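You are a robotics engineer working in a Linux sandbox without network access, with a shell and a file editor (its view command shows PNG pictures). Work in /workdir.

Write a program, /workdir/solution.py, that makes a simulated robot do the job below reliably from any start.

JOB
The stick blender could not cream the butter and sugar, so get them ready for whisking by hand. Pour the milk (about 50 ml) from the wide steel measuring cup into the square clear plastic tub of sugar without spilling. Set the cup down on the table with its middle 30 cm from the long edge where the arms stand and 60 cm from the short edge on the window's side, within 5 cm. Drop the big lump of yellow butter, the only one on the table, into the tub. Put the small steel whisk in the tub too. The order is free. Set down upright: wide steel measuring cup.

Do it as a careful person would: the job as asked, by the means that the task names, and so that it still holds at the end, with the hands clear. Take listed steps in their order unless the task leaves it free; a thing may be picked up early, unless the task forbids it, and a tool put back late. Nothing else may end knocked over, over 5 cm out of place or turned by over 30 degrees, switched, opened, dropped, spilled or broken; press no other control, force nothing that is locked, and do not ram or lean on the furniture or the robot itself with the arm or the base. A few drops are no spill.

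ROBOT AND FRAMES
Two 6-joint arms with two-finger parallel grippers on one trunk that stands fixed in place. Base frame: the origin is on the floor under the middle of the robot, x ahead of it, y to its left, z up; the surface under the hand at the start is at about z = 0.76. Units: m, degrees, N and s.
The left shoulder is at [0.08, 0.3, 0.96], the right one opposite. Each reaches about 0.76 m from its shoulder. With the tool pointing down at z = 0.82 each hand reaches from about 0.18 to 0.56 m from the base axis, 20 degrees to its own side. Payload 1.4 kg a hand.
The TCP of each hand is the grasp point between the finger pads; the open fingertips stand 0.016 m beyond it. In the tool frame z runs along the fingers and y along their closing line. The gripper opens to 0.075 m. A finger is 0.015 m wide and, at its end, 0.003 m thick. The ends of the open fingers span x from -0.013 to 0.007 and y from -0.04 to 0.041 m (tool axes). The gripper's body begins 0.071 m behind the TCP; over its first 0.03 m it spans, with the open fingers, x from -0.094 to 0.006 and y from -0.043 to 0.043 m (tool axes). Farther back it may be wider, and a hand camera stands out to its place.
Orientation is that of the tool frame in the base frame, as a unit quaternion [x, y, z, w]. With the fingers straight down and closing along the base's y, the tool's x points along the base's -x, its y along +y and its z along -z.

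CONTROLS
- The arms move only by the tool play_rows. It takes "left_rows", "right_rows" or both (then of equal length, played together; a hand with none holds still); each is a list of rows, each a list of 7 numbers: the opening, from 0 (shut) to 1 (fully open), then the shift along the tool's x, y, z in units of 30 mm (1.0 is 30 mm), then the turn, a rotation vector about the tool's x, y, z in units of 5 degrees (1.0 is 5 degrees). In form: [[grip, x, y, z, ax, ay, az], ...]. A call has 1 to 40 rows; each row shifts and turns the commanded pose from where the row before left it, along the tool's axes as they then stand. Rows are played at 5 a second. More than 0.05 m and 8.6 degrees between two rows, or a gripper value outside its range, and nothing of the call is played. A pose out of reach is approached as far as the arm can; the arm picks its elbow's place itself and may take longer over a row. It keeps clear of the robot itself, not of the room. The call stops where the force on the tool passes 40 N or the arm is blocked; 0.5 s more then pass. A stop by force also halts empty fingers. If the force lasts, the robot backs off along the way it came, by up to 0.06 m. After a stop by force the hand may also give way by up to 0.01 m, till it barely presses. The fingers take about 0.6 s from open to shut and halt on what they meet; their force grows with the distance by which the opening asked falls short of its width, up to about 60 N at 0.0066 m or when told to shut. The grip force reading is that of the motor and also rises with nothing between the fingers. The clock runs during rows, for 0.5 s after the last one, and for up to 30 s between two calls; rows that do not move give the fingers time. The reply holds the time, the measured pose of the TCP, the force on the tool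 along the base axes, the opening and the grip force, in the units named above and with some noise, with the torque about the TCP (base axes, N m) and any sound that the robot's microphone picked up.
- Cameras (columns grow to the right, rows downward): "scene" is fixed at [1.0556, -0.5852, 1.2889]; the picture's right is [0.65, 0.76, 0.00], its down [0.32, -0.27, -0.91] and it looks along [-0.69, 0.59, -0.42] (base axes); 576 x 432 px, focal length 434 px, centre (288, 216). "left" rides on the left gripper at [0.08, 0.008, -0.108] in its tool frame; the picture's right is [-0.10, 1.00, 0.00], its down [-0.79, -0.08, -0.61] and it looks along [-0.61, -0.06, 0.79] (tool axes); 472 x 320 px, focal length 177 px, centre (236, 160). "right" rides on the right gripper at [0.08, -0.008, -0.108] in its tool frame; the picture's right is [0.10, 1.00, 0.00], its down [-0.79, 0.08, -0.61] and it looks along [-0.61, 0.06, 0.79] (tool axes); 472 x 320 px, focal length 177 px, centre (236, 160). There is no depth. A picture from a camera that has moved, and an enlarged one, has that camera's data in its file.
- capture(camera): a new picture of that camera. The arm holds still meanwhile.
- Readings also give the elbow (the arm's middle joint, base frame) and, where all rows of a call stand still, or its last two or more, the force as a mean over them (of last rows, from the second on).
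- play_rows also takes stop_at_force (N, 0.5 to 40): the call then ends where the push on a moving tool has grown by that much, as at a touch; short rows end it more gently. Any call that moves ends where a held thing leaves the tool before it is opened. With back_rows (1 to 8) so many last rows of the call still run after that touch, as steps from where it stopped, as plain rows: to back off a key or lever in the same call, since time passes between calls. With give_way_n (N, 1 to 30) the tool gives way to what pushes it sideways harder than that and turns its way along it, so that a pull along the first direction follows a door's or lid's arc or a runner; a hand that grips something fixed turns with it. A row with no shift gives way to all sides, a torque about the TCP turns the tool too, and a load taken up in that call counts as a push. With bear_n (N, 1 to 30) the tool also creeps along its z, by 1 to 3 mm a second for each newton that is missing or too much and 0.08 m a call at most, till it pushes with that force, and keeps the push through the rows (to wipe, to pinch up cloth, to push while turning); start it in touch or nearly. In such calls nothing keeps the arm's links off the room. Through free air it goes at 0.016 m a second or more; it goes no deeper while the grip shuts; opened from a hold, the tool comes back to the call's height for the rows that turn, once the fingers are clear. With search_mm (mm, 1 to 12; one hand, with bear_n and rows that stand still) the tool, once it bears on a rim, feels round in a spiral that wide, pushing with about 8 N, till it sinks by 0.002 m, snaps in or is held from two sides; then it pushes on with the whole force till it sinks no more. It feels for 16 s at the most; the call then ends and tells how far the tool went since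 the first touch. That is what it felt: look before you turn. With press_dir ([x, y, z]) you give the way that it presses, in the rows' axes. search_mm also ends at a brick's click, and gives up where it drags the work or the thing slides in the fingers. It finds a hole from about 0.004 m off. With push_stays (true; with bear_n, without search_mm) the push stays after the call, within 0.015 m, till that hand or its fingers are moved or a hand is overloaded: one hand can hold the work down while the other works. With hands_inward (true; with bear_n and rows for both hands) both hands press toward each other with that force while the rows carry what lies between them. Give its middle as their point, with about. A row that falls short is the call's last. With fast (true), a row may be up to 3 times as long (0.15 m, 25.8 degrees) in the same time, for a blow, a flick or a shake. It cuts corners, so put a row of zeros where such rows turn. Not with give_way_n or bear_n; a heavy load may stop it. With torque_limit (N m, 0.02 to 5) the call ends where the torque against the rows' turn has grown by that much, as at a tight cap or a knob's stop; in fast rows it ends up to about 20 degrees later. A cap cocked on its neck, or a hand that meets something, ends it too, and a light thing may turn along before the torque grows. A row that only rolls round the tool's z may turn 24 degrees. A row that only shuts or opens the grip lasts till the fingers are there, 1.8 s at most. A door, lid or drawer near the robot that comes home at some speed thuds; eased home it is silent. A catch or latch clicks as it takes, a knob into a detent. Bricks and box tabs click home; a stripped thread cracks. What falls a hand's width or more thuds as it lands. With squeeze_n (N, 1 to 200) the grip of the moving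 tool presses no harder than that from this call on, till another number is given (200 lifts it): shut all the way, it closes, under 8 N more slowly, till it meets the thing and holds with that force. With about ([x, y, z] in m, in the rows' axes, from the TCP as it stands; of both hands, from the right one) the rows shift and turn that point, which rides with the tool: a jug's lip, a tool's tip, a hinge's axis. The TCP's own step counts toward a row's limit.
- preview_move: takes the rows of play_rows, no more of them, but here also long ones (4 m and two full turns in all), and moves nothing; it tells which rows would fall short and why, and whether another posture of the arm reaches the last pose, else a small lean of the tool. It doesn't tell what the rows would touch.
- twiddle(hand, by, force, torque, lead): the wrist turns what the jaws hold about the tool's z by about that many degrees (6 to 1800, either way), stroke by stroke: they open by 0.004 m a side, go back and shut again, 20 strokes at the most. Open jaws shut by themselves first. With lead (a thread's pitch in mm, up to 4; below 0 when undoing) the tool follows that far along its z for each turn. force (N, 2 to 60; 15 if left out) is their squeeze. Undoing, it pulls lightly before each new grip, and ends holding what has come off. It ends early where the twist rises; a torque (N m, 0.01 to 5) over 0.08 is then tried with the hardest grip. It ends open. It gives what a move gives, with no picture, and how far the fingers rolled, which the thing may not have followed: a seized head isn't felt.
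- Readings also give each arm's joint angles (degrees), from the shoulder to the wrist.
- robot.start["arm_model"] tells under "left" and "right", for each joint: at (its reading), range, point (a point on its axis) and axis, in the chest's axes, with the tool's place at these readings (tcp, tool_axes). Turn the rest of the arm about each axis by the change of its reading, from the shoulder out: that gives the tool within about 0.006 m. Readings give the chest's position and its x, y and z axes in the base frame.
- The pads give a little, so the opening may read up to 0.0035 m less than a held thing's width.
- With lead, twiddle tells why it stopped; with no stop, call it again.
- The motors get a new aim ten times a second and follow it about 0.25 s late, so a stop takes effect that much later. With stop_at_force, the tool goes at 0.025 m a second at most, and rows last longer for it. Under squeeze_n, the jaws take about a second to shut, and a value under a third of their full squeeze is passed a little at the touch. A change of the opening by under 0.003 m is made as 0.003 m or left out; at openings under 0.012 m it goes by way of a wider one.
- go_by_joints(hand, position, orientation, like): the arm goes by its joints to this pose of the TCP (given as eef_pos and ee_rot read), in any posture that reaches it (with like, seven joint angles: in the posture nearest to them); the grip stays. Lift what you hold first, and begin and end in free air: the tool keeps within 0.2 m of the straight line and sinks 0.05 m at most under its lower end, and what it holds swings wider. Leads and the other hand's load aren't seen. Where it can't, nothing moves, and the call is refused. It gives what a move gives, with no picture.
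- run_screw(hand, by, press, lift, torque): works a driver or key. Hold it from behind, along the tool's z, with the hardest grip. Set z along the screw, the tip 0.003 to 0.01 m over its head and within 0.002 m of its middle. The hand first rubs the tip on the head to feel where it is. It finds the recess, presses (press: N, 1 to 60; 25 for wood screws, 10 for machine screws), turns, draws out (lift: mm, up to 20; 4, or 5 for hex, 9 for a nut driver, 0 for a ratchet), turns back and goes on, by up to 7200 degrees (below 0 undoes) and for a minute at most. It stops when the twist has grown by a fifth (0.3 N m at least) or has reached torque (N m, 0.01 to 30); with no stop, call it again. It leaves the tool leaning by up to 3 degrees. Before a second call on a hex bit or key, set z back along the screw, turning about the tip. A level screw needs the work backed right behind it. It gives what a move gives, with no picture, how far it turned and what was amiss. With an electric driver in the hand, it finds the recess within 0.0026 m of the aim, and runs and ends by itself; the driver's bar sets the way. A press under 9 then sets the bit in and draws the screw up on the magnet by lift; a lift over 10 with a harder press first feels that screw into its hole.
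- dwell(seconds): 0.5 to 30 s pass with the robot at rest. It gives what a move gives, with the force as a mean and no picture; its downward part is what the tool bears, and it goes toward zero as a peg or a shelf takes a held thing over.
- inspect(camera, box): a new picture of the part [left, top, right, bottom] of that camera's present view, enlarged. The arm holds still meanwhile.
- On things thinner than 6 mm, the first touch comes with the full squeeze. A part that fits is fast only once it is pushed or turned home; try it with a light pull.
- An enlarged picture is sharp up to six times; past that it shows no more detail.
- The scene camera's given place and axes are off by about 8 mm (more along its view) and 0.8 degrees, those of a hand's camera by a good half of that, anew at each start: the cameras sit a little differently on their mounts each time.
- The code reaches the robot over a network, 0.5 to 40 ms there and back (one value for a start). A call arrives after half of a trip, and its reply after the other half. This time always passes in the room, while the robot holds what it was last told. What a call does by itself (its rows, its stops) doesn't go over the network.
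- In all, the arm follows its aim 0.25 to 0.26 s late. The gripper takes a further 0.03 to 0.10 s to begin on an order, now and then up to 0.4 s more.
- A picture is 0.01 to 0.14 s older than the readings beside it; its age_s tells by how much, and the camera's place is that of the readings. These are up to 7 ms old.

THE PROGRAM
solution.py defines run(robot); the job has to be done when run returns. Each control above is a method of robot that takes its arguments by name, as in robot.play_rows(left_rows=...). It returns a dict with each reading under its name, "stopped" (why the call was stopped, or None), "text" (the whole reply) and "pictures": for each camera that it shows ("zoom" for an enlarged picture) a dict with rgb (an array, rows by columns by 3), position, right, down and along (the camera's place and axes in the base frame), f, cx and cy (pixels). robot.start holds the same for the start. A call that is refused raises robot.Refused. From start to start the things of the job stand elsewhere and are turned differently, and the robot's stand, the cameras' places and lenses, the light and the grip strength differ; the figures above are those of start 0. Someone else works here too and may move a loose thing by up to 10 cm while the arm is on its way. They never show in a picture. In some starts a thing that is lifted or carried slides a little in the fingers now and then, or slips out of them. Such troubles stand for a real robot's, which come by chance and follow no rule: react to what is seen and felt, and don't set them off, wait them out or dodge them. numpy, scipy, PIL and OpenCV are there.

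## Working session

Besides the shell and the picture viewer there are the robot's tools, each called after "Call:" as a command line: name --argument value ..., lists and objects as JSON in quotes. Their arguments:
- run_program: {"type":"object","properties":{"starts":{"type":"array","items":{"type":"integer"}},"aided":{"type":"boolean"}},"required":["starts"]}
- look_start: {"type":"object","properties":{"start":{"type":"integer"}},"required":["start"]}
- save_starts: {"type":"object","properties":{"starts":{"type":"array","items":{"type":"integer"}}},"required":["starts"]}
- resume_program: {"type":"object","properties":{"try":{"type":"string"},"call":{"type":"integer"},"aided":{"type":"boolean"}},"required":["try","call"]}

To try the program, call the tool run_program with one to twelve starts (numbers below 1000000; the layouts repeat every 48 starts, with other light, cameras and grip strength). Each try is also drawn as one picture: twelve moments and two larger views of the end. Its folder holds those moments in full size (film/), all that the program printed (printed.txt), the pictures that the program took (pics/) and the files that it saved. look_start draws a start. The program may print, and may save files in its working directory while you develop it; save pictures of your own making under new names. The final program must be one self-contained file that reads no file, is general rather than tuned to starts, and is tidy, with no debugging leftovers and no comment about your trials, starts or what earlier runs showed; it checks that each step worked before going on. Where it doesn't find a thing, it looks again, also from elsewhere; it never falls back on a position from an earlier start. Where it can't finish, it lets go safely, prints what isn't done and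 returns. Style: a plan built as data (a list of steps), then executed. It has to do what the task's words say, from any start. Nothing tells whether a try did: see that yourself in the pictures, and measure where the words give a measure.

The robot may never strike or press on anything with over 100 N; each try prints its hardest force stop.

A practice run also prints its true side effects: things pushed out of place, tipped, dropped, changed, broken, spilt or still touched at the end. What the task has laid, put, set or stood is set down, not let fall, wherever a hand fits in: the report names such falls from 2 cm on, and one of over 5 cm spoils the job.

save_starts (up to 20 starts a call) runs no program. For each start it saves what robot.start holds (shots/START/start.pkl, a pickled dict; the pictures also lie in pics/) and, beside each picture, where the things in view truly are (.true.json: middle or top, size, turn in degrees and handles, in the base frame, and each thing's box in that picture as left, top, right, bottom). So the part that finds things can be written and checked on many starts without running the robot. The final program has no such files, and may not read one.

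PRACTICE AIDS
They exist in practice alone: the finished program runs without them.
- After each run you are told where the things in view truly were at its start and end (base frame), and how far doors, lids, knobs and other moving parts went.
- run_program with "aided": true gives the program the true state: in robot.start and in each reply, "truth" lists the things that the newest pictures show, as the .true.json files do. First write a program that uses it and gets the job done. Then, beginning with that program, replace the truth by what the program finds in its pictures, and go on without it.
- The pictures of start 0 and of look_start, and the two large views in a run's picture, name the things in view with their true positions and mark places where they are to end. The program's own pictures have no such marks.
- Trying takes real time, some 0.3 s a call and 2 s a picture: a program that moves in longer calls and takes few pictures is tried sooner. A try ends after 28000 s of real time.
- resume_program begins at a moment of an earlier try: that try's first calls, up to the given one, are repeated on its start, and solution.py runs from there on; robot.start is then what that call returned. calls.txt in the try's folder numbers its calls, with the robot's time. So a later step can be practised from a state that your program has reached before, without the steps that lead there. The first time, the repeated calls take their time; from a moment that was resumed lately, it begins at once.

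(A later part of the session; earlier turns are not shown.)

Call:
run_program --starts '[1,2,3,4,5,6,7,8]' --aided true

```text
start 1: the program ran to its end; ended at 173 s after 120 calls; force stops 0; side effects: none; picture: runs/007_start1/film.png
truly, at the start (base frame, m): butter piece middle [0.417, -0.109, 0.789], turned -175.0 degrees; clear plastic tub middle [0.597, -0.046, 0.831], turned -129.0 degrees; wide steel measuring cup middle [0.404, -0.02, 0.808], turned 91.0 degrees; baking table top [0.72, 0.04, 0.76], turned -90.0 degrees; small steel whisk middle [0.318, -0.321, 0.783], turned 48.0 degrees; kitchen scale tare button middle [0.559, 0.315, 0.779], slid to -0.0 (shut 0.0, open 0.002); sponge middle [0.35, -0.55, 0.776]; kitchen scale middle [0.645, 0.37, 0.769], turned -90.0 degrees; dial middle [0.56, 0.6, 0.808], turned to 0.0 degrees (shut 0.0, open 355.0); salt mill plunger middle [0.718, -0.149, 0.878], slid to -0.0 (shut 0.0, open 0.016); kitchen timer middle [0.56, 0.6, 0.777], turned -90.0 degrees; steel salt mill middle [0.718, -0.149, 0.812], turned -90.0 degrees; large glass mixing bowl middle [0.654, -0.567, 0.813], turned -90.0 degrees; steel serving spoon middle [0.702, -0.56, 0.833], turned -173.0 degrees; strawberry middle [0.776, -0.24, 0.781], turned 8.0 degrees; silicone spatula middle [0.69, 0.6, 0.766], turned -90.0 degrees
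truly, at the end (base frame, m): butter piece middle [0.579, -0.053, 0.794], turned -52.0 degrees; clear plastic tub middle [0.599, -0.051, 0.831], turned -121.0 degrees; wide steel measuring cup middle [0.554, 0.088, 0.808], turned -48.0 degrees; small steel whisk middle [0.606, -0.033, 0.875], turned -86.0 degrees; sponge middle [0.35, -0.55, 0.776]
truly, parts that move: kitchen scale tare button slides from 0 (shut) to 2 (open) mm: -0 at the start, -0 to -0 on the way, -0 at the end; dial turns from 0 (shut) to 355 (open) degrees: 0 at the start, 0 to 0 on the way, 0 at the end; salt mill plunger slides from 0 (shut) to 16 (open) mm: -0 at the start, -0 to -0 on the way, -0 at the end
811] -> [0.601, -0.125, 0.98] -16.0 2
     TRUE 72 stage cup [0.601, -0.125, 0.98] -> [0.612, -0.106, 0.961] -17.0 3
     TRUE 73 stage cup [0.612, -0.106, 0.961] -> [0.612, -0.103, 0.959] -17.0 3
     TRUE 74 stage cup [0.612, -0.103, 0.959] -> [0.616, -0.102, 0.962] -17.0 3
     TRUE 76 pour cup [0.616, -0.102, 0.962] -> [0.599, -0.085, 0.954] -3.0 45
   pour t 103.0 w 0.0166 F [7.5, 2.6, 2.3] lag [ -2.    2.9 -13.7]
     TRUE 79 pour butter [0.577, -0.049, 0.799] -> [0.576, -0.054, 0.797] -56.0 64
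     TRUE 79 pour tub [0.597, -0.046, 0.831] -> [0.598, -0.052, 0.831] -122.0 0
     TRUE 79 pour cup [0.599, -0.085, 0.954] -> [0.599, -0.071, 0.952] 24.0 81
   pour t 107.6 w 0.0166 F [-4.7, -4.9, -0.4] lag [ 0.4 -1.7 -0.7]
     TRUE 82 pour cup [0.599, -0.071, 0.952] -> [0.601, -0.047, 0.936] 54.0 117
   pour t 112.2 w 0.0166 F [-2.8, -4.1, 1.3] lag [ 3.5 -1.  -0.4]
     TRUE 87 poured cup [0.601, -0.046, 0.936] -> [0.613, -0.099, 0.966] -18.0 2
     TRUE 89 carry butter [0.576, -0.053, 0.797] -> [0.578, -0.052, 0.795] -54.0 70
     TRUE 89 carry cup [0.613, -0.099, 0.966] -> [0.54, 0.079, 0.811] -47.0 4
   over t 127.0 w 0.0166 F [-1.0, -0.6, 2.1] lag [ 1.7 -1.4  2.8]
     TRUE 91 lower cup [0.54, 0.079, 0.811] -> [0.552, 0.089, 0.809] -47.0 3
     STOP 91 lower stopped in row 7 (right hand): the force on the tool changed by as much as was asked; the commanded pose now lies on the row's line, as far along as the tool got
   lowered t 129.4 w 0.0163 F [0.0, -0.6, 0.0] lag [0. 0. 0.]
    height 0.0175
goal [0.53 0.1 ] {'name': 'wide steel measuring cup', 'centre': [0.554, 0.088, 0.808], 'size': [0.058, 0.1, 0.097], 'yaw': -48.0, 'tilt': 0, 'foot_top_z': [0.76, 0.857]}
whisk right [ 0.    0.21 -0.98] 0.014 False
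   down t 145.1 w 0.0454 F [0.0, -0.5, 4.4] lag [ 0.3 -1.8  6.2]
   shut t 147.5 w 0.0166 F [0.7, -0.3, 2.0] lag [ 0.5 -1.3  4. ]
     TRUE 105 lift whisk [0.317, -0.32, 0.783] -> [0.312, -0.318, 0.794] 46.0 3
   lift t 149.2 w 0.0166 F [0.5, -0.7, -2.9] lag [-4.7  0.9 -3.7]
     TRUE 107 carry whisk [0.312, -0.318, 0.794] -> [0.429, -0.239, 0.902] 132.0 56
     TRUE 108 carry whisk [0.429, -0.239, 0.902] -> [0.594, -0.052, 1.015] -89.0 72
     TRUE 111 stage whisk [0.594, -0.052, 1.015] -> [0.595, -0.051, 0.913] -89.0 72
     TRUE 112 insert whisk [0.595, -0.051, 0.913] -> [0.601, -0.051, 0.89] -92.0 69
   in t 165.8 w 0.0166 F [0.3, -0.1, 2.7] lag [ 4.9  1.6 23.6]
     TRUE 116 inserted whisk [0.601, -0.051, 0.89] -> [0.606, -0.033, 0.875] -87.0 52

start 2: the program ran to its end; ended at 162 s after 121 calls; force stops 0; side effects: none; picture: runs/007_start2/film.png
truly, at the start (base frame, m): butter piece middle [0.394, -0.17, 0.789], turned -147.0 degrees; clear plastic tub middle [0.659, -0.015, 0.831], turned -109.0 degrees; wide steel measuring cup middle [0.427, 0.165, 0.808], turned 31.0 degrees; small steel whisk middle [0.482, -0.085, 0.783], turned -94.0 degrees; sponge middle [0.4, -0.45, 0.776]; large glass mixing bowl middle [0.704, -0.467, 0.813], turned -90.0 degrees; kitchen scale middle [0.695, 0.47, 0.769], turned -90.0 degrees; steel serving spoon middle [0.752, -0.46, 0.833], turned -173.0 degrees; salt mill plunger middle [0.768, -0.049, 0.878], slid to -0.0 (shut 0.0, open 0.016)
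truly, at the end (base frame, m): butter piece middle [0.671, -0.038, 0.797], turned 112.0 degrees; clear plastic tub middle [0.659, -0.015, 0.831], turned -109.0 degrees; wide steel measuring cup middle [0.576, 0.179, 0.808], turned -51.0 degrees; baking table top [0.77, 0.14, 0.76], turned -90.0 degrees; small steel whisk middle [0.665, -0.038, 0.858], turned 108.0 degrees; sponge middle [0.4, -0.45, 0.776]
truly, parts that move: salt mill plunger slides from 0 (shut) to 16 (open) mm: -0 at the start, -0 to -0 on the way, -0 at the end; kitchen scale tare button slides from 0 (shut) to 2 (open) mm: -0 at the start, -0 to -0 on the way, -0 at the end; dial turns from 0 (shut) to 355 (open) degrees: 0 at the start, 0 to 0 on the way, 0 at the end
ur 0.59077563692545 192.0 115.0
     TRUE 70 carry cup [0.417, 0.162, 0.81] -> [0.581, 0.002, 0.981] -77.0 1
     TRUE 73 stage cup [0.581, 0.002, 0.981] -> [0.609, 0.005, 0.957] -78.0 1
     TRUE 74 stage cup [0.609, 0.005, 0.957] -> [0.618, 0.012, 0.976] -78.0 1
     TRUE 75 stage cup [0.618, 0.012, 0.976] -> [0.617, 0.011, 0.972] -78.0 1
     TRUE 77 pour cup [0.617, 0.011, 0.972] -> [0.624, -0.005, 0.974] -87.0 45
   pour t 101.9 w 0.0166 F [-11.1, -3.2, -4.2] lag [-0.7 -4.7 -7.8]
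     TRUE 80 pour cup [0.624, -0.005, 0.974] -> [0.639, -0.021, 0.962] -123.0 79
   pour t 106.5 w 0.0166 F [-5.0, -0.6, -0.6] lag [ 2.1 -3.4 -3.2]
     TRUE 83 pour cup [0.639, -0.021, 0.962] -> [0.651, -0.035, 0.952] 174.0 114
   pour t 111.0 w 0.0163 F [-2.3, 0.1, 1.5] lag [ 4.7 -2.   0.4]
     TRUE 88 poured cup [0.651, -0.035, 0.952] -> [0.619, 0.006, 0.958] -79.0 1
     TRUE 90 carry cup [0.619, 0.006, 0.958] -> [0.579, 0.181, 0.818] -52.0 1
   over t 124.2 w 0.0163 F [-8.2, -8.2, 2.4] lag [ 3.  -7.7 -5.3]
     TRUE 92 lower cup [0.579, 0.181, 0.818] -> [0.577, 0.179, 0.809] -52.0 1
     STOP 92 lower stopped in row 4 (right hand): the force on the tool changed by as much as was asked; the commanded pose now lies on the row's line, as far along as the tool got
   lowered t 125.4 w 0.0163 F [0.9, 0.9, -0.9] lag [0. 0. 0.]
    height -0.0003
goal [0.58 0.2 ] {'name': 'wide steel measuring cup', 'centre': [0.576, 0.179, 0.808], 'size': [0.058, 0.1, 0.097], 'yaw': -51.0, 'tilt': 0, 'foot_top_z': [0.76, 0.857]}
whisk right [-0.17  0.2  -0.96] 0.014 False
   down t 138.8 w 0.0454 F [-4.6, -4.9, 1.5] lag [0.5 0.9 5.8]
     TRUE 105 down whisk [0.482, -0.085, 0.783] -> [0.485, -0.087, 0.782] -96.0 18
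   shut t 141.1 w 0.0163 F [-4.1, -3.1, 1.9] lag [2.6 1.9 5.8]
     TRUE 107 lift whisk [0.485, -0.087, 0.782] -> [0.479, -0.091, 0.785] -97.0 19
   lift t 142.9 w 0.0163 F [0.8, -0.7, -3.0] lag [ -3.2  -1.5 -11.3]
     TRUE 109 carry whisk [0.479, -0.091, 0.785] -> [0.67, -0.027, 1.037] 79.0 97
     TRUE 112 stage whisk [0.67, -0.027, 1.037] -> [0.673, -0.028, 0.933] 80.0 97
     TRUE 113 insert whisk [0.673, -0.028, 0.933] -> [0.672, -0.028, 0.926] 81.0 97
     STOP 113 insert stopped in row 3 (right hand): the force on the tool changed by as much as was asked; the commanded pose now lies on the row's line, as far along as the tool got
   in t 154.2 w 0.0163 F [-0.7, -0.5, 0.2] lag [0. 0. 0.]
     TRUE 117 inserted whisk [0.672, -0.028, 0.926] -> [0.665, -0.038, 0.858] 108.0 110

start 3: the program ran to its end; ended at 166 s after 119 calls; force stops 0; side effects: none; picture: runs/007_start3/film.png
truly, at the start (base frame, m): butter piece middle [0.428, 0.005, 0.789], turned -150.0 degrees; clear plastic tub middle [0.54, -0.076, 0.831], turned 7.0 degrees; wide steel measuring cup middle [0.539, 0.086, 0.808], turned 150.0 degrees; small steel whisk middle [0.559, -0.356, 0.783], turned -88.0 degrees; sponge middle [0.45, -0.5, 0.776]; kitchen scale tare button middle [0.659, 0.365, 0.779], slid to -0.0 (shut 0.0, open 0.002); kitchen scale middle [0.745, 0.42, 0.769], turned -90.0 degrees; large glass mixing bowl middle [0.754, -0.517, 0.813], turned -90.0 degrees; steel serving spoon middle [0.802, -0.51, 0.833], turned -173.0 degrees; dial middle [0.66, 0.65, 0.808], turned to 0.0 degrees (shut 0.0, open 355.0); kitchen timer middle [0.66, 0.65, 0.777], turned -90.0 degrees
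truly, at the end (base frame, m): butter piece middle [0.559, -0.094, 0.795], turned 121.0 degrees; clear plastic tub middle [0.54, -0.076, 0.831], turned 7.0 degrees; wide steel measuring cup middle [0.627, 0.156, 0.808], turned -119.0 degrees; small steel whisk middle [0.561, -0.095, 0.872], turned 167.0 degrees; sponge middle [0.45, -0.5, 0.776]
truly, parts that move: kitchen scale tare button slides from 0 (shut) to 2 (open) mm: -0 at the start, -0 to -0 on the way, -0 at the end; dial turns from 0 (shut) to 355 (open) degrees: 0 at the start, 0 to 0 on the way, 0 at the end; salt mill plunger slides from 0 (shut) to 16 (open) mm: -0 at the start, -0 to -0 on the way, -0 at the end
81.2 w 0.0511 F [0.6, 1.3, 1.5] lag [2.6 2.8 5.3]
   shut t 83.4 w 0.0166 F [1.2, 0.9, 2.4] lag [1.8 2.1 4. ]
     TRUE 66 lift cup [0.472, 0.141, 0.809] -> [0.465, 0.141, 0.813] 179.0 2
   lift t 85.1 w 0.0166 F [0.5, 0.5, -2.6] lag [ -4.8   1.9 -10.8]
pour 0.52209780881557 184.0 -130.0
     TRUE 68 carry cup [0.465, 0.141, 0.813] -> [0.464, -0.111, 0.98] -87.0 2
     TRUE 71 stage cup [0.464, -0.111, 0.98] -> [0.49, -0.109, 0.962] -86.0 2
     TRUE 72 stage cup [0.49, -0.109, 0.962] -> [0.495, -0.113, 0.968] -86.0 1
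     TRUE 73 stage cup [0.495, -0.113, 0.968] -> [0.493, -0.111, 0.959] -86.0 2
     TRUE 75 pour cup [0.493, -0.111, 0.959] -> [0.501, -0.094, 0.964] -76.0 43
   pour t 101.6 w 0.0166 F [8.4, -8.0, 3.5] lag [ -2.9   0.2 -16.4]
     TRUE 78 pour cup [0.501, -0.094, 0.964] -> [0.519, -0.076, 0.967] -49.0 78
   pour t 106.2 w 0.0164 F [0.0, -0.2, 1.1] lag [-0.7 -0.8 -0.3]
     TRUE 81 pour cup [0.519, -0.076, 0.967] -> [0.534, -0.06, 0.954] -10.0 113
   pour t 110.7 w 0.0164 F [0.4, -0.6, 2.1] lag [ 0.6 -2.4  1.7]
     TRUE 86 poured cup [0.534, -0.06, 0.954] -> [0.496, -0.11, 0.967] -86.0 1
     TRUE 88 carry cup [0.496, -0.11, 0.967] -> [0.619, 0.156, 0.825] -119.0 1
   over t 125.6 w 0.0164 F [-0.7, -1.0, 1.1] lag [-2.1  0.   1.7]
     TRUE 90 lower cup [0.619, 0.156, 0.825] -> [0.625, 0.156, 0.809] -119.0 2
   lowered t 127.6 w 0.0164 F [-2.2, -0.2, 2.8] lag [ 3.5 -0.4 10.7]
    height -0.0007
goal [0.63 0.15] {'name': 'wide steel measuring cup', 'centre': [0.627, 0.156, 0.808], 'size': [0.058, 0.1, 0.097], 'yaw': -119.0, 'tilt': 0, 'foot_top_z': [0.76, 0.857]}
whisk right [ 0.    0.21 -0.98] 0.014 False
   down t 143.4 w 0.0449 F [-1.7, -0.7, 2.8] lag [-4.1 -0.8  5.4]
     TRUE 103 down whisk [0.559, -0.356, 0.783] -> [0.569, -0.356, 0.782] -88.0 33
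   shut t 145.3 w 0.0167 F [-3.3, -0.5, 1.4] lag [ 2.  -0.6  5.2]
     TRUE 105 lift whisk [0.569, -0.356, 0.782] -> [0.56, -0.357, 0.782] -88.0 35
   lift t 147.1 w 0.0167 F [3.0, 0.5, -4.2] lag [ -6.4  -1.5 -13.4]
     TRUE 107 carry whisk [0.56, -0.357, 0.782] -> [0.549, -0.098, 1.008] 170.0 77
     TRUE 110 stage whisk [0.549, -0.098, 1.008] -> [0.548, -0.098, 0.914] 167.0 79
     TRUE 111 insert butter [0.556, -0.095, 0.798] -> [0.559, -0.094, 0.795] 122.0 61
     TRUE 111 insert whisk [0.548, -0.098, 0.914] -> [0.549, -0.095, 0.875] 167.0 77
   in t 159.3 w 0.0166 F [0.7, 0.5, 4.1] lag [ 4.2 -1.9  9.7]
     TRUE 115 inserted whisk [0.549, -0.095, 0.875] -> [0.561, -0.095, 0.872] 167.0 73

start 4: the program ran to its end; ended at 161 s after 120 calls; force stops 0; side effects: none; picture: runs/007_start4/film.png
truly, at the start (base frame, m): butter piece middle [0.325, -0.06, 0.789], turned -94.0 degrees; clear plastic tub middle [0.644, -0.129, 0.831], turned 34.0 degrees; wide steel measuring cup middle [0.334, 0.162, 0.808], turned -40.0 degrees; baking table top [0.77, 0.09, 0.76], turned -90.0 degrees; small steel whisk middle [0.452, -0.301, 0.783], turned 23.0 degrees; sponge middle [0.4, -0.5, 0.776]; kitchen scale tare button middle [0.609, 0.365, 0.779], slid to -0.0 (shut 0.0, open 0.002); kitchen scale middle [0.695, 0.42, 0.769], turned -90.0 degrees; large glass mixing bowl middle [0.704, -0.517, 0.813], turned -90.0 degrees; steel serving spoon middle [0.752, -0.51, 0.833], turned -173.0 degrees; dial middle [0.61, 0.65, 0.808], turned to 0.0 degrees (shut 0.0, open 355.0); kitchen timer middle [0.61, 0.65, 0.777], turned -90.0 degrees; salt mill plunger middle [0.768, -0.099, 0.878], slid to -0.0 (shut 0.0, open 0.016); steel salt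 mill middle [0.768, -0.099, 0.812], turned -90.0 degrees
truly, at the end (base frame, m): butter piece middle [0.633, -0.112, 0.797], turned -36.0 degrees; clear plastic tub middle [0.644, -0.129, 0.831], turned 34.0 degrees; wide steel measuring cup middle [0.568, 0.141, 0.808], turned -52.0 degrees; baking table top [0.77, 0.09, 0.76], turned -90.0 degrees; small steel whisk middle [0.627, -0.131, 0.866], turned -7.0 degrees; sponge middle [0.4, -0.5, 0.776]; kitchen scale tare button middle [0.609, 0.365, 0.779], slid to -0.0 (shut 0.0, open 0.002)
truly, parts that move: kitchen scale tare button slides from 0 (shut) to 2 (open) mm: -0 at the start, -0 to -0 on the way, -0 at the end; dial turns from 0 (shut) to 355 (open) degrees: 0 at the start, 0 to 0 on the way, 0 at the end; salt mill plunger slides from 0 (shut) to 16 (open) mm: -0 at the start, -0 to -0 on the way, -0 at the end
029, 0.967] -> [0.63, -0.21, 0.989] -32.0 2
     TRUE 73 stage butter [0.634, -0.122, 0.803] -> [0.633, -0.119, 0.802] -73.0 53
     TRUE 73 stage cup [0.63, -0.21, 0.989] -> [0.644, -0.187, 0.975] -32.0 2
     TRUE 74 stage butter [0.633, -0.119, 0.802] -> [0.63, -0.114, 0.8] -73.0 61
     TRUE 74 stage cup [0.644, -0.187, 0.975] -> [0.644, -0.185, 0.969] -32.0 2
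     TRUE 75 stage cup [0.644, -0.185, 0.969] -> [0.648, -0.185, 0.973] -32.0 2
     TRUE 77 pour cup [0.648, -0.185, 0.973] -> [0.637, -0.165, 0.972] -22.0 44
   pour t 96.7 w 0.0166 F [7.9, 2.0, 0.6] lag [ -1.5   0.4 -13.8]
     TRUE 80 pour cup [0.637, -0.165, 0.972] -> [0.628, -0.142, 0.969] 6.0 79
   pour t 101.3 w 0.0163 F [1.1, 0.3, 1.4] lag [-1.9 -0.5 -1.4]
     TRUE 83 pour cup [0.628, -0.142, 0.969] -> [0.624, -0.121, 0.957] 47.0 114
   pour t 105.9 w 0.0163 F [0.5, -0.7, 1.7] lag [ 1.6 -0.6  2.9]
     TRUE 88 poured cup [0.624, -0.121, 0.957] -> [0.645, -0.182, 0.981] -31.0 1
     TRUE 90 carry cup [0.645, -0.182, 0.981] -> [0.567, 0.138, 0.821] -51.0 2
   over t 121.3 w 0.0163 F [-5.7, -4.5, 1.9] lag [-3.8 -5.7 -2.7]
     TRUE 92 lower cup [0.567, 0.138, 0.821] -> [0.569, 0.141, 0.809] -51.0 1
     STOP 92 lower stopped in row 6 (right hand): the force on the tool changed by as much as was asked; the commanded pose now lies on the row's line, as far along as the tool got
   lowered t 123.0 w 0.0163 F [1.0, 0.2, -0.2] lag [0. 0. 0.]
    height -0.0004
goal [0.58 0.15] {'name': 'wide steel measuring cup', 'centre': [0.568, 0.141, 0.808], 'size': [0.058, 0.1, 0.097], 'yaw': -52.0, 'tilt': 0, 'foot_top_z': [0.76, 0.857]}
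whisk right [ 0.64  0.   -0.77] 0.014 False
   down t 136.0 w 0.0451 F [-6.8, 0.1, 7.9] lag [-7.5  1.6 -0.4]
   shut t 138.2 w 0.0163 F [-1.3, 0.1, 2.5] lag [-1.3  1.2  0. ]
     TRUE 106 lift whisk [0.454, -0.3, 0.783] -> [0.447, -0.299, 0.794] 22.0 2
   lift t 140.0 w 0.0162 F [0.1, -0.3, -3.8] lag [-8.   2.9 -7.5]
     TRUE 108 carry whisk [0.447, -0.299, 0.794] -> [0.628, -0.136, 1.028] 35.0 93
     TRUE 111 stage whisk [0.628, -0.136, 1.028] -> [0.63, -0.135, 0.923] 35.0 93
     TRUE 112 insert butter [0.631, -0.114, 0.8] -> [0.633, -0.112, 0.796] -40.0 44
     TRUE 112 insert whisk [0.63, -0.135, 0.923] -> [0.637, -0.136, 0.893] 31.0 95
   in t 152.7 w 0.0162 F [-0.6, 0.5, 4.1] lag [ 0.9 -0.8 18.6]
     TRUE 116 inserted whisk [0.637, -0.136, 0.893] -> [0.648, -0.15, 0.875] 25.0 71
     TRUE 117 inserted whisk [0.648, -0.15, 0.875] -> [0.627, -0.131, 0.866] -7.0 75

start 5: the program ran to its end; ended at 145 s after 103 calls; force stops 0; side effects: none; picture: runs/007_start5/film.png
truly, at the start (base frame, m): butter piece middle [0.491, -0.022, 0.789], turned 12.0 degrees; clear plastic tub middle [0.648, -0.109, 0.831], turned 18.0 degrees; wide steel measuring cup middle [0.469, 0.205, 0.808], turned -69.0 degrees; baking table top [0.77, 0.09, 0.76], turned -90.0 degrees; small steel whisk middle [0.547, -0.297, 0.783], turned 140.0 degrees; sponge middle [0.4, -0.5, 0.776]; kitchen scale tare button middle [0.609, 0.365, 0.779], slid to -0.0 (shut 0.0, open 0.002); kitchen scale middle [0.695, 0.42, 0.769], turned -90.0 degrees; large glass mixing bowl middle [0.704, -0.517, 0.813], turned -90.0 degrees; steel serving spoon middle [0.752, -0.51, 0.833], turned -173.0 degrees; dial middle [0.61, 0.65, 0.808], turned to 0.0 degrees (shut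 0.0, open 355.0); salt mill plunger middle [0.768, -0.099, 0.878], slid to -0.0 (shut 0.0, open 0.016); kitchen timer middle [0.61, 0.65, 0.777], turned -90.0 degrees; steel salt mill middle [0.768, -0.099, 0.812], turned -90.0 degrees
truly, at the end (base frame, m): butter piece middle [0.637, -0.106, 0.793], turned 43.0 degrees; clear plastic tub middle [0.648, -0.109, 0.831], turned 18.0 degrees; wide steel measuring cup middle [0.576, 0.14, 0.808], turned -51.0 degrees; baking table top [0.77, 0.09, 0.76], turned -90.0 degrees; small steel whisk middle [0.655, -0.083, 0.876], turned -111.0 degrees; sponge middle [0.4, -0.5, 0.776]; kitchen scale tare button middle [0.609, 0.365, 0.779], slid to -0.0 (shut 0.0, open 0.002)
truly, parts that move: kitchen scale tare button slides from 0 (shut) to 2 (open) mm: -0 at the start, -0 to -0 on the way, -0 at the end; dial turns from 0 (shut) to 355 (open) degrees: 0 at the start, 0 to 0 on the way, 0 at the end; salt mill plunger slides from 0 (shut) to 16 (open) mm: -0 at the start, -0 to -0 on the way, -0 at the end
] -> [0.633, -0.186, 0.989] -31.0 1
     TRUE 55 stage cup [0.633, -0.187, 0.989] -> [0.646, -0.166, 0.97] -31.0 1
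     TRUE 56 stage cup [0.646, -0.166, 0.97] -> [0.655, -0.163, 0.977] -31.0 0
     TRUE 57 stage cup [0.655, -0.163, 0.977] -> [0.653, -0.163, 0.972] -31.0 1
     TRUE 59 pour cup [0.653, -0.163, 0.972] -> [0.638, -0.142, 0.969] -19.0 44
   pour t 80.6 w 0.0165 F [8.7, 2.3, 3.8] lag [ -2.4  -1.  -16.8]
     TRUE 62 pour cup [0.638, -0.142, 0.969] -> [0.631, -0.116, 0.969] 9.0 79
   pour t 85.2 w 0.0165 F [-2.3, -2.2, 0.2] lag [-2.1 -0.7  0.7]
     TRUE 65 pour cup [0.631, -0.116, 0.969] -> [0.628, -0.094, 0.95] 47.0 115
   pour t 89.8 w 0.0165 F [3.6, 3.5, -0.2] lag [ 1.1 -0.6  2.8]
     TRUE 70 poured cup [0.627, -0.095, 0.949] -> [0.65, -0.16, 0.979] -31.0 0
     TRUE 72 carry cup [0.65, -0.16, 0.979] -> [0.573, 0.139, 0.823] -50.0 2
   over t 104.7 w 0.0165 F [-3.0, -2.8, 2.7] lag [-0.6 -2.7 -0.2]
     TRUE 74 lower cup [0.573, 0.139, 0.823] -> [0.575, 0.141, 0.809] -50.0 2
     STOP 74 lower stopped in row 6 (right hand): the force on the tool changed by as much as was asked; the commanded pose now lies on the row's line, as far along as the tool got
   lowered t 106.5 w 0.0165 F [-0.6, -0.3, -1.0] lag [0. 0. 0.]
    height 0.0003
goal [0.58 0.15] {'name': 'wide steel measuring cup', 'centre': [0.576, 0.14, 0.808], 'size': [0.058, 0.1, 0.097], 'yaw': -51.0, 'tilt': 0, 'foot_top_z': [0.76, 0.857]}
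whisk right [-0.17 -0.4  -0.9 ] 0.014 False
     STOP 86 down stopped in row 8 (right hand): the force on the tool changed by as much as was asked; the commanded pose now lies on the row's line, as far along as the tool got
   down t 121.4 w 0.0453 F [2.9, -0.7, 0.2] lag [0. 0. 0.]
     TRUE 87 down whisk [0.547, -0.297, 0.783] -> [0.544, -0.3, 0.782] 142.0 23
   shut t 123.4 w 0.0167 F [0.0, -0.6, -0.7] lag [-0.4 -0.2 -1. ]
     TRUE 89 lift whisk [0.544, -0.3, 0.782] -> [0.539, -0.299, 0.788] 143.0 24
   lift t 125.1 w 0.0165 F [-2.6, 1.2, -3.8] lag [ -5.7   0.7 -15. ]
     TRUE 91 carry whisk [0.539, -0.299, 0.788] -> [0.645, -0.101, 1.026] -108.0 85
     TRUE 94 stage whisk [0.645, -0.101, 1.026] -> [0.648, -0.101, 0.923] -108.0 85
     TRUE 95 insert butter [0.638, -0.104, 0.801] -> [0.638, -0.105, 0.793] 44.0 71
     TRUE 95 insert whisk [0.648, -0.101, 0.923] -> [0.647, -0.103, 0.89] -112.0 83
   in t 137.4 w 0.0165 F [0.7, 0.3, 2.4] lag [ 1.1  3.8 12.6]
     TRUE 99 inserted whisk [0.647, -0.103, 0.89] -> [0.655, -0.083, 0.876] -111.0 88

start 6: the program ran to its end; ended at 194 s after 147 calls; force stops 0; side effects: none; picture: runs/007_start6/film.png
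truly, at the start (base frame, m): butter piece middle [0.368, -0.206, 0.789], turned -172.0 degrees; clear plastic tub middle [0.633, -0.013, 0.831], turned -118.0 degrees; wide steel measuring cup middle [0.453, 0.149, 0.808], turned 28.0 degrees; small steel whisk middle [0.552, -0.336, 0.783], turned -173.0 degrees; sponge middle [0.4, -0.5, 0.776]; kitchen scale tare button middle [0.609, 0.365, 0.779], slid to -0.0 (shut 0.0, open 0.002); kitchen scale middle [0.695, 0.42, 0.769], turned -90.0 degrees; large glass mixing bowl middle [0.704, -0.517, 0.813], turned -90.0 degrees; steel serving spoon middle [0.752, -0.51, 0.833], turned -173.0 degrees; dial middle [0.61, 0.65, 0.808], turned to 0.0 degrees (shut 0.0, open 355.0); salt mill plunger middle [0.768, -0.099, 0.878], slid to -0.0 (shut 0.0, open 0.016); kitchen timer middle [0.61, 0.65, 0.777], turned -90.0 degrees; steel salt mill middle [0.768, -0.099, 0.812], turned -90.0 degrees
truly, at the end (base frame, m): butter piece middle [0.655, -0.014, 0.803], turned -48.0 degrees; clear plastic tub middle [0.633, -0.013, 0.831], turned -118.0 degrees; wide steel measuring cup middle [0.582, 0.136, 0.808], turned -52.0 degrees; small steel whisk middle [0.651, -0.013, 0.865], turned -169.0 degrees; sponge middle [0.4, -0.5, 0.776]
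truly, parts that move: kitchen scale tare button slides from 0 (shut) to 2 (open) mm: -0 at the start, -0 to -0 on the way, -0 at the end; dial turns from 0 (shut) to 355 (open) degrees: 0 at the start, 0 to 0 on the way, 0 at the end; salt mill plunger slides from 0 (shut) to 16 (open) mm: -0 at the start, -0 to -0 on the way, -0 at the end
63, -0.033, 0.947] -> [0.591, 0.018, 0.976] -102.0 6
     TRUE 97 carry cup [0.591, 0.018, 0.976] -> [0.573, 0.133, 0.824] -50.0 5
   over t 135.6 w 0.0163 F [-0.8, -1.2, 1.3] lag [ 0.7 -5.8 -3.3]
     TRUE 99 lower cup [0.573, 0.133, 0.824] -> [0.578, 0.137, 0.809] -51.0 6
     STOP 99 lower stopped in row 7 (right hand): the force on the tool changed by as much as was asked; the commanded pose now lies on the row's line, as far along as the tool got
   lowered t 137.7 w 0.0163 F [-0.7, 0.7, -1.2] lag [0. 0. 0.]
    height -0.0028
     TRUE 101 lowered cup cup [0.578, 0.137, 0.809] -> [0.582, 0.136, 0.808] -52.0 0
goal [0.58 0.15] {'name': 'wide steel measuring cup', 'centre': [0.582, 0.136, 0.808], 'size': [0.058, 0.1, 0.097], 'yaw': -52.0, 'tilt': 0, 'foot_top_z': [0.76, 0.857]}
whisk right [-0.5   0.   -0.87] 0.014 True
   down t 151.7 w 0.0456 F [-7.3, 0.7, 0.1] lag [ 2.8 -3.   8.9]
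     TRUE 112 down whisk [0.552, -0.336, 0.783] -> [0.553, -0.344, 0.782] -172.0 22
   shut t 153.6 w 0.016 F [-4.0, 0.1, 0.6] lag [ 2.8 -3.1  8.5]
     TRUE 114 lift whisk [0.553, -0.344, 0.782] -> [0.547, -0.344, 0.786] -172.0 22
   lift t 155.3 w 0.016 F [-2.8, 0.7, -4.2] lag [-3.  -3.  -8.6]
     TRUE 116 carry whisk [0.547, -0.344, 0.786] -> [0.481, -0.368, 0.797] -178.0 22
   over t 157.7 w 0.016 F [3.3, 0.9, -0.5] lag [ 2.  -0.4 -2. ]
     TRUE 118 lower whisk [0.481, -0.368, 0.797] -> [0.485, -0.369, 0.782] -178.0 21
   lowered t 159.7 w 0.016 F [-1.0, 0.0, 2.6] lag [ 5.4 -1.6 11.5]
    height -0.0001
whisk right [-0.17  0.   -0.98] 0.014 False
   down t 171.7 w 0.0452 F [-13.3, 1.5, 1.0] lag [ 1.3 -1.9  9.7]
     TRUE 131 down whisk [0.485, -0.368, 0.782] -> [0.485, -0.371, 0.782] -180.0 19
   shut t 173.6 w 0.016 F [-3.8, 0.0, 0.5] lag [ 3.7 -2.8  9.1]
     TRUE 133 lift whisk [0.485, -0.371, 0.782] -> [0.481, -0.371, 0.789] -180.0 19
   lift t 175.3 w 0.016 F [1.4, -1.0, -1.3] lag [ 0.1 -2.6 -4. ]
     TRUE 135 carry whisk [0.481, -0.371, 0.789] -> [0.654, -0.019, 1.011] 171.0 83
     TRUE 138 stage whisk [0.654, -0.019, 1.011] -> [0.652, -0.02, 0.924] 168.0 85
     TRUE 139 insert butter [0.648, -0.011, 0.804] -> [0.654, -0.018, 0.802] -44.0 21
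     TRUE 139 insert whisk [0.652, -0.02, 0.924] -> [0.645, -0.026, 0.88] -175.0 77
   in t 187.0 w 0.016 F [-0.8, -0.4, 2.0] lag [ 1.9 -1.   5.4]
     TRUE 143 inserted butter [0.654, -0.018, 0.802] -> [0.655, -0.014, 0.803] -48.0 22
     TRUE 143 inserted whisk [0.645, -0.026, 0.88] -> [0.651, -0.013, 0.865] -169.0 62

start 7: the program ran to its end; ended at 177 s after 131 calls; force stops 0; side effects: none; picture: runs/007_start7/film.png
truly, at the start (base frame, m): butter piece middle [0.315, -0.05, 0.789], turned 179.0 degrees; clear plastic tub middle [0.605, -0.074, 0.831], turned -92.0 degrees; wide steel measuring cup middle [0.375, 0.087, 0.808], turned -84.0 degrees; baking table top [0.77, 0.04, 0.76], turned -90.0 degrees; small steel whisk middle [0.498, -0.37, 0.783], turned 26.0 degrees; kitchen scale tare button middle [0.609, 0.315, 0.779], slid to -0.0 (shut 0.0, open 0.002); sponge middle [0.4, -0.55, 0.776]; kitchen scale middle [0.695, 0.37, 0.769], turned -90.0 degrees; dial middle [0.61, 0.6, 0.808], turned to 0.0 degrees (shut 0.0, open 355.0); kitchen timer middle [0.61, 0.6, 0.777], turned -90.0 degrees; salt mill plunger middle [0.768, -0.149, 0.878], slid to -0.0 (shut 0.0, open 0.016); steel salt mill middle [0.768, -0.149, 0.812], turned -90.0 degrees; large glass mixing bowl middle [0.704, -0.567, 0.813], turned -90.0 degrees; steel serving spoon middle [0.752, -0.56, 0.833], turned -173.0 degrees; strawberry middle [0.826, -0.24, 0.781], turned 8.0 degrees; silicone spatula middle [0.74, 0.6, 0.766], turned -90.0 degrees
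truly, at the end (base frame, m): butter piece middle [0.617, -0.069, 0.806], turned 120.0 degrees; clear plastic tub middle [0.605, -0.074, 0.831], turned -92.0 degrees; wide steel measuring cup middle [0.569, 0.082, 0.808], turned -53.0 degrees; baking table top [0.77, 0.04, 0.76], turned -90.0 degrees; small steel whisk middle [0.341, -0.346, 0.78], turned -73.0 degrees; sponge middle [0.4, -0.55, 0.776]; kitchen scale tare button middle [0.609, 0.315, 0.779], slid to -0.0 (shut 0.0, open 0.002)
truly, parts that move: kitchen scale tare button slides from 0 (shut) to 2 (open) mm: -0 at the start, -0 to -0 on the way, -0 at the end; dial turns from 0 (shut) to 355 (open) degrees: 0 at the start, 0 to 0 on the way, 0 at the end; salt mill plunger slides from 0 (shut) to 16 (open) mm: -0 at the start, -0 to -0 on the way, -0 at the end
 103.6 w 0.0168 F [-5.5, 0.9, 0.6] lag [0.3 1.  0.5]
     TRUE 83 pour cup [0.591, -0.081, 0.96] -> [0.61, -0.099, 0.938] 175.0 115
   pour t 108.2 w 0.0168 F [1.6, -0.5, 2.0] lag [ 3.1  1.6 -0.1]
     TRUE 88 poured cup [0.61, -0.099, 0.938] -> [0.573, -0.034, 0.971] -112.0 5
     TRUE 90 carry cup [0.573, -0.034, 0.971] -> [0.571, 0.084, 0.815] -53.0 7
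   over t 121.6 w 0.0165 F [-2.5, -1.6, 1.2] lag [-1.4  0.1 -0.2]
     STOP 92 lower stopped in row 2 (right hand): the force on the tool changed by as much as was asked; the commanded pose now lies on the row's line, as far along as the tool got
   lowered t 122.6 w 0.0165 F [-3.5, -1.9, 0.5] lag [0. 0. 0.]
    height 0.0136
     TRUE 94 lowered cup cup [0.572, 0.084, 0.814] -> [0.569, 0.082, 0.808] -53.0 0
goal [0.58 0.1 ] {'name': 'wide steel measuring cup', 'centre': [0.569, 0.082, 0.808], 'size': [0.058, 0.1, 0.097], 'yaw': -53.0, 'tilt': 0, 'foot_top_z': [0.76, 0.857]}
whisk right [ 0.64  0.   -0.77] 0.014 False
     TRUE 100 look whisk whisk [0.498, -0.37, 0.783] -> [0.344, -0.343, 0.778] 8.0 62
      heard thud, thud, thud, thud
whisk right [-0.17  0.   -0.98] 0.014 True
   down t 145.2 w 0.0446 F [0.0, 1.2, 2.4] lag [ 6.3  0.  -0. ]
     TRUE 112 down whisk [0.344, -0.343, 0.778] -> [0.346, -0.348, 0.778] 13.0 62
   shut t 147.4 w 0.0168 F [-0.7, 0.8, 1.5] lag [ 4.4 -0.6 -1.1]
     TRUE 114 lift whisk [0.346, -0.348, 0.778] -> [0.341, -0.347, 0.792] 13.0 62
   lift t 149.2 w 0.0168 F [0.2, 0.1, -3.6] lag [ 0.   0.1 -5.7]
     TRUE 116 carry whisk [0.341, -0.347, 0.792] -> [0.343, -0.342, 0.791] -76.0 59
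   over t 155.6 w 0.0168 F [-1.0, 0.8, -0.2] lag [ 4.  -2.4 -1.1]
     TRUE 118 lower whisk [0.343, -0.342, 0.791] -> [0.344, -0.343, 0.78] -76.0 59
     STOP 118 lower stopped in row 5 (right hand): the force on the tool changed by as much as was asked; the commanded pose now lies on the row's line, as far along as the tool got
   lowered t 157.1 w 0.0168 F [1.1, 0.6, 0.4] lag [0. 0. 0.]
    height 0.0073
whisk right [ 0.  0. -1.] 0.014 False
   down t 172.9 w 0.0449 F [0.3, 0.1, 1.9] lag [3.2 0.1 2.4]
   shut t 175.1 w 0.0168 F [0.1, -0.3, 0.6] lag [2.8 0.2 1.9]
     TRUE 132 lift whisk [0.344, -0.344, 0.78] -> [0.341, -0.346, 0.78] -73.0 54
     STOP 132 lift stopped in row 6 (right hand): the held thing left the tool; the commanded pose is now the measured one
TROUBLE the right hand stopped: stopped in row 6 (right hand): the held thing left the tool; the commanded pose is now the measured one

start 8: the program ran to its end; ended at 163 s after 120 calls; force stops 0; side effects: none; picture: runs/007_start8/film.png
truly, at the start (base frame, m): butter piece middle [0.302, -0.105, 0.789], turned 11.0 degrees; clear plastic tub middle [0.539, -0.11, 0.831], turned -133.0 degrees; wide steel measuring cup middle [0.447, 0.132, 0.808], turned 69.0 degrees; small steel whisk middle [0.403, -0.358, 0.783], turned -120.0 degrees; kitchen scale tare button middle [0.609, 0.315, 0.779], slid to -0.0 (shut 0.0, open 0.002); sponge middle [0.4, -0.55, 0.776]; kitchen scale middle [0.695, 0.37, 0.769], turned -90.0 degrees; dial middle [0.61, 0.6, 0.808], turned to 0.0 degrees (shut 0.0, open 355.0); kitchen timer middle [0.61, 0.6, 0.777], turned -90.0 degrees; salt mill plunger middle [0.768, -0.149, 0.878], slid to -0.0 (shut 0.0, open 0.016); steel salt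 mill middle [0.768, -0.149, 0.812], turned -90.0 degrees; large glass mixing bowl middle [0.704, -0.567, 0.813], turned -90.0 degrees; steel serving spoon middle [0.752, -0.56, 0.833], turned -173.0 degrees; strawberry middle [0.826, -0.24, 0.781], turned 8.0 degrees; silicone spatula middle [0.74, 0.6, 0.766], turned -90.0 degrees
truly, at the end (base frame, m): butter piece middle [0.563, -0.099, 0.807], turned -72.0 degrees; clear plastic tub middle [0.539, -0.11, 0.831], turned -133.0 degrees; wide steel measuring cup middle [0.59, 0.095, 0.808], turned -49.0 degrees; small steel whisk middle [0.559, -0.114, 0.865], turned -173.0 degrees; sponge middle [0.4, -0.55, 0.776]
truly, parts that move: kitchen scale tare button slides from 0 (shut) to 2 (open) mm: -0 at the start, -0 to -0 on the way, -0 at the end; dial turns from 0 (shut) to 355 (open) degrees: 0 at the start, 0 to 0 on the way, 0 at the end; salt mill plunger slides from 0 (shut) to 16 (open) mm: -0 at the start, -0 to -0 on the way, -0 at the end
-1.7, 2.0] lag [ 0.1 -1.6  1.6]
     TRUE 68 lift cup [0.417, 0.108, 0.809] -> [0.413, 0.105, 0.81] 4.0 4
   lift t 86.0 w 0.0163 F [3.3, 2.0, -3.8] lag [ -3.3  -4.4 -15.6]
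pour 0.8596905894705372 248.0 -130.0
     TRUE 70 carry cup [0.413, 0.105, 0.81] -> [0.541, -0.186, 0.984] -22.0 4
     TRUE 73 stage cup [0.541, -0.186, 0.984] -> [0.552, -0.162, 0.977] -22.0 3
     TRUE 74 stage cup [0.552, -0.162, 0.977] -> [0.552, -0.159, 0.974] -22.0 3
     TRUE 77 pour cup [0.552, -0.159, 0.973] -> [0.537, -0.143, 0.963] -11.0 42
   pour t 102.8 w 0.0163 F [6.8, 0.8, 0.7] lag [ -2.9  -2.4 -12.6]
     TRUE 80 pour cup [0.537, -0.143, 0.963] -> [0.533, -0.123, 0.952] 16.0 78
   pour t 107.4 w 0.0162 F [-1.1, 0.2, 1.0] lag [-1.4 -0.5 -1.3]
     TRUE 83 pour cup [0.533, -0.123, 0.952] -> [0.534, -0.105, 0.933] 54.0 114
   pour t 111.9 w 0.0162 F [1.1, -0.1, 1.9] lag [ 1.2  0.1 -0.8]
     TRUE 88 poured cup [0.534, -0.105, 0.933] -> [0.549, -0.157, 0.971] -22.0 3
     TRUE 90 carry cup [0.549, -0.157, 0.971] -> [0.583, 0.09, 0.817] -49.0 2
   over t 126.9 w 0.016 F [0.7, -0.3, 2.9] lag [ 0.6 -1.6  0.1]
     TRUE 92 lower cup [0.583, 0.09, 0.817] -> [0.589, 0.095, 0.808] -49.0 0
     STOP 92 lower stopped in row 7 (right hand): the force on the tool changed by as much as was asked; the commanded pose now lies on the row's line, as far along as the tool got
   lowered t 129.0 w 0.016 F [0.8, 0.5, -0.7] lag [0. 0. 0.]
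    height 0.007
goal [0.58 0.1 ] {'name': 'wide steel measuring cup', 'centre': [0.59, 0.095, 0.808], 'size': [0.058, 0.1, 0.097], 'yaw': -49.0, 'tilt': 0, 'foot_top_z': [0.76, 0.857]}
whisk right [ 0.  0. -1.] 0.014 False
   down t 142.8 w 0.045 F [0.5, 0.0, 2.1] lag [1.3 0.4 6.5]
   shut t 144.7 w 0.0166 F [-1.9, 0.6, 1.2] lag [ 0.5 -0.   5.5]
     TRUE 106 lift whisk [0.401, -0.357, 0.783] -> [0.395, -0.358, 0.79] -121.0 2
   lift t 146.4 w 0.0166 F [1.0, 0.8, -4.0] lag [-6.  -0.9 -7.8]
     TRUE 108 carry whisk [0.395, -0.358, 0.79] -> [0.539, -0.116, 1.021] -169.0 68
     TRUE 111 stage whisk [0.539, -0.116, 1.021] -> [0.543, -0.115, 0.922] -169.0 69
     TRUE 112 insert butter [0.556, -0.106, 0.806] -> [0.559, -0.103, 0.806] -72.0 3
     TRUE 112 insert whisk [0.543, -0.115, 0.922] -> [0.544, -0.114, 0.875] -169.0 69
   in t 157.0 w 0.0166 F [0.3, 0.2, 2.7] lag [-0.5 -0.2  4.8]
     TRUE 116 inserted butter [0.559, -0.103, 0.806] -> [0.563, -0.099, 0.807] -72.0 10
     TRUE 116 inserted whisk [0.544, -0.114, 0.875] -> [0.559, -0.114, 0.865] -173.0 60
```

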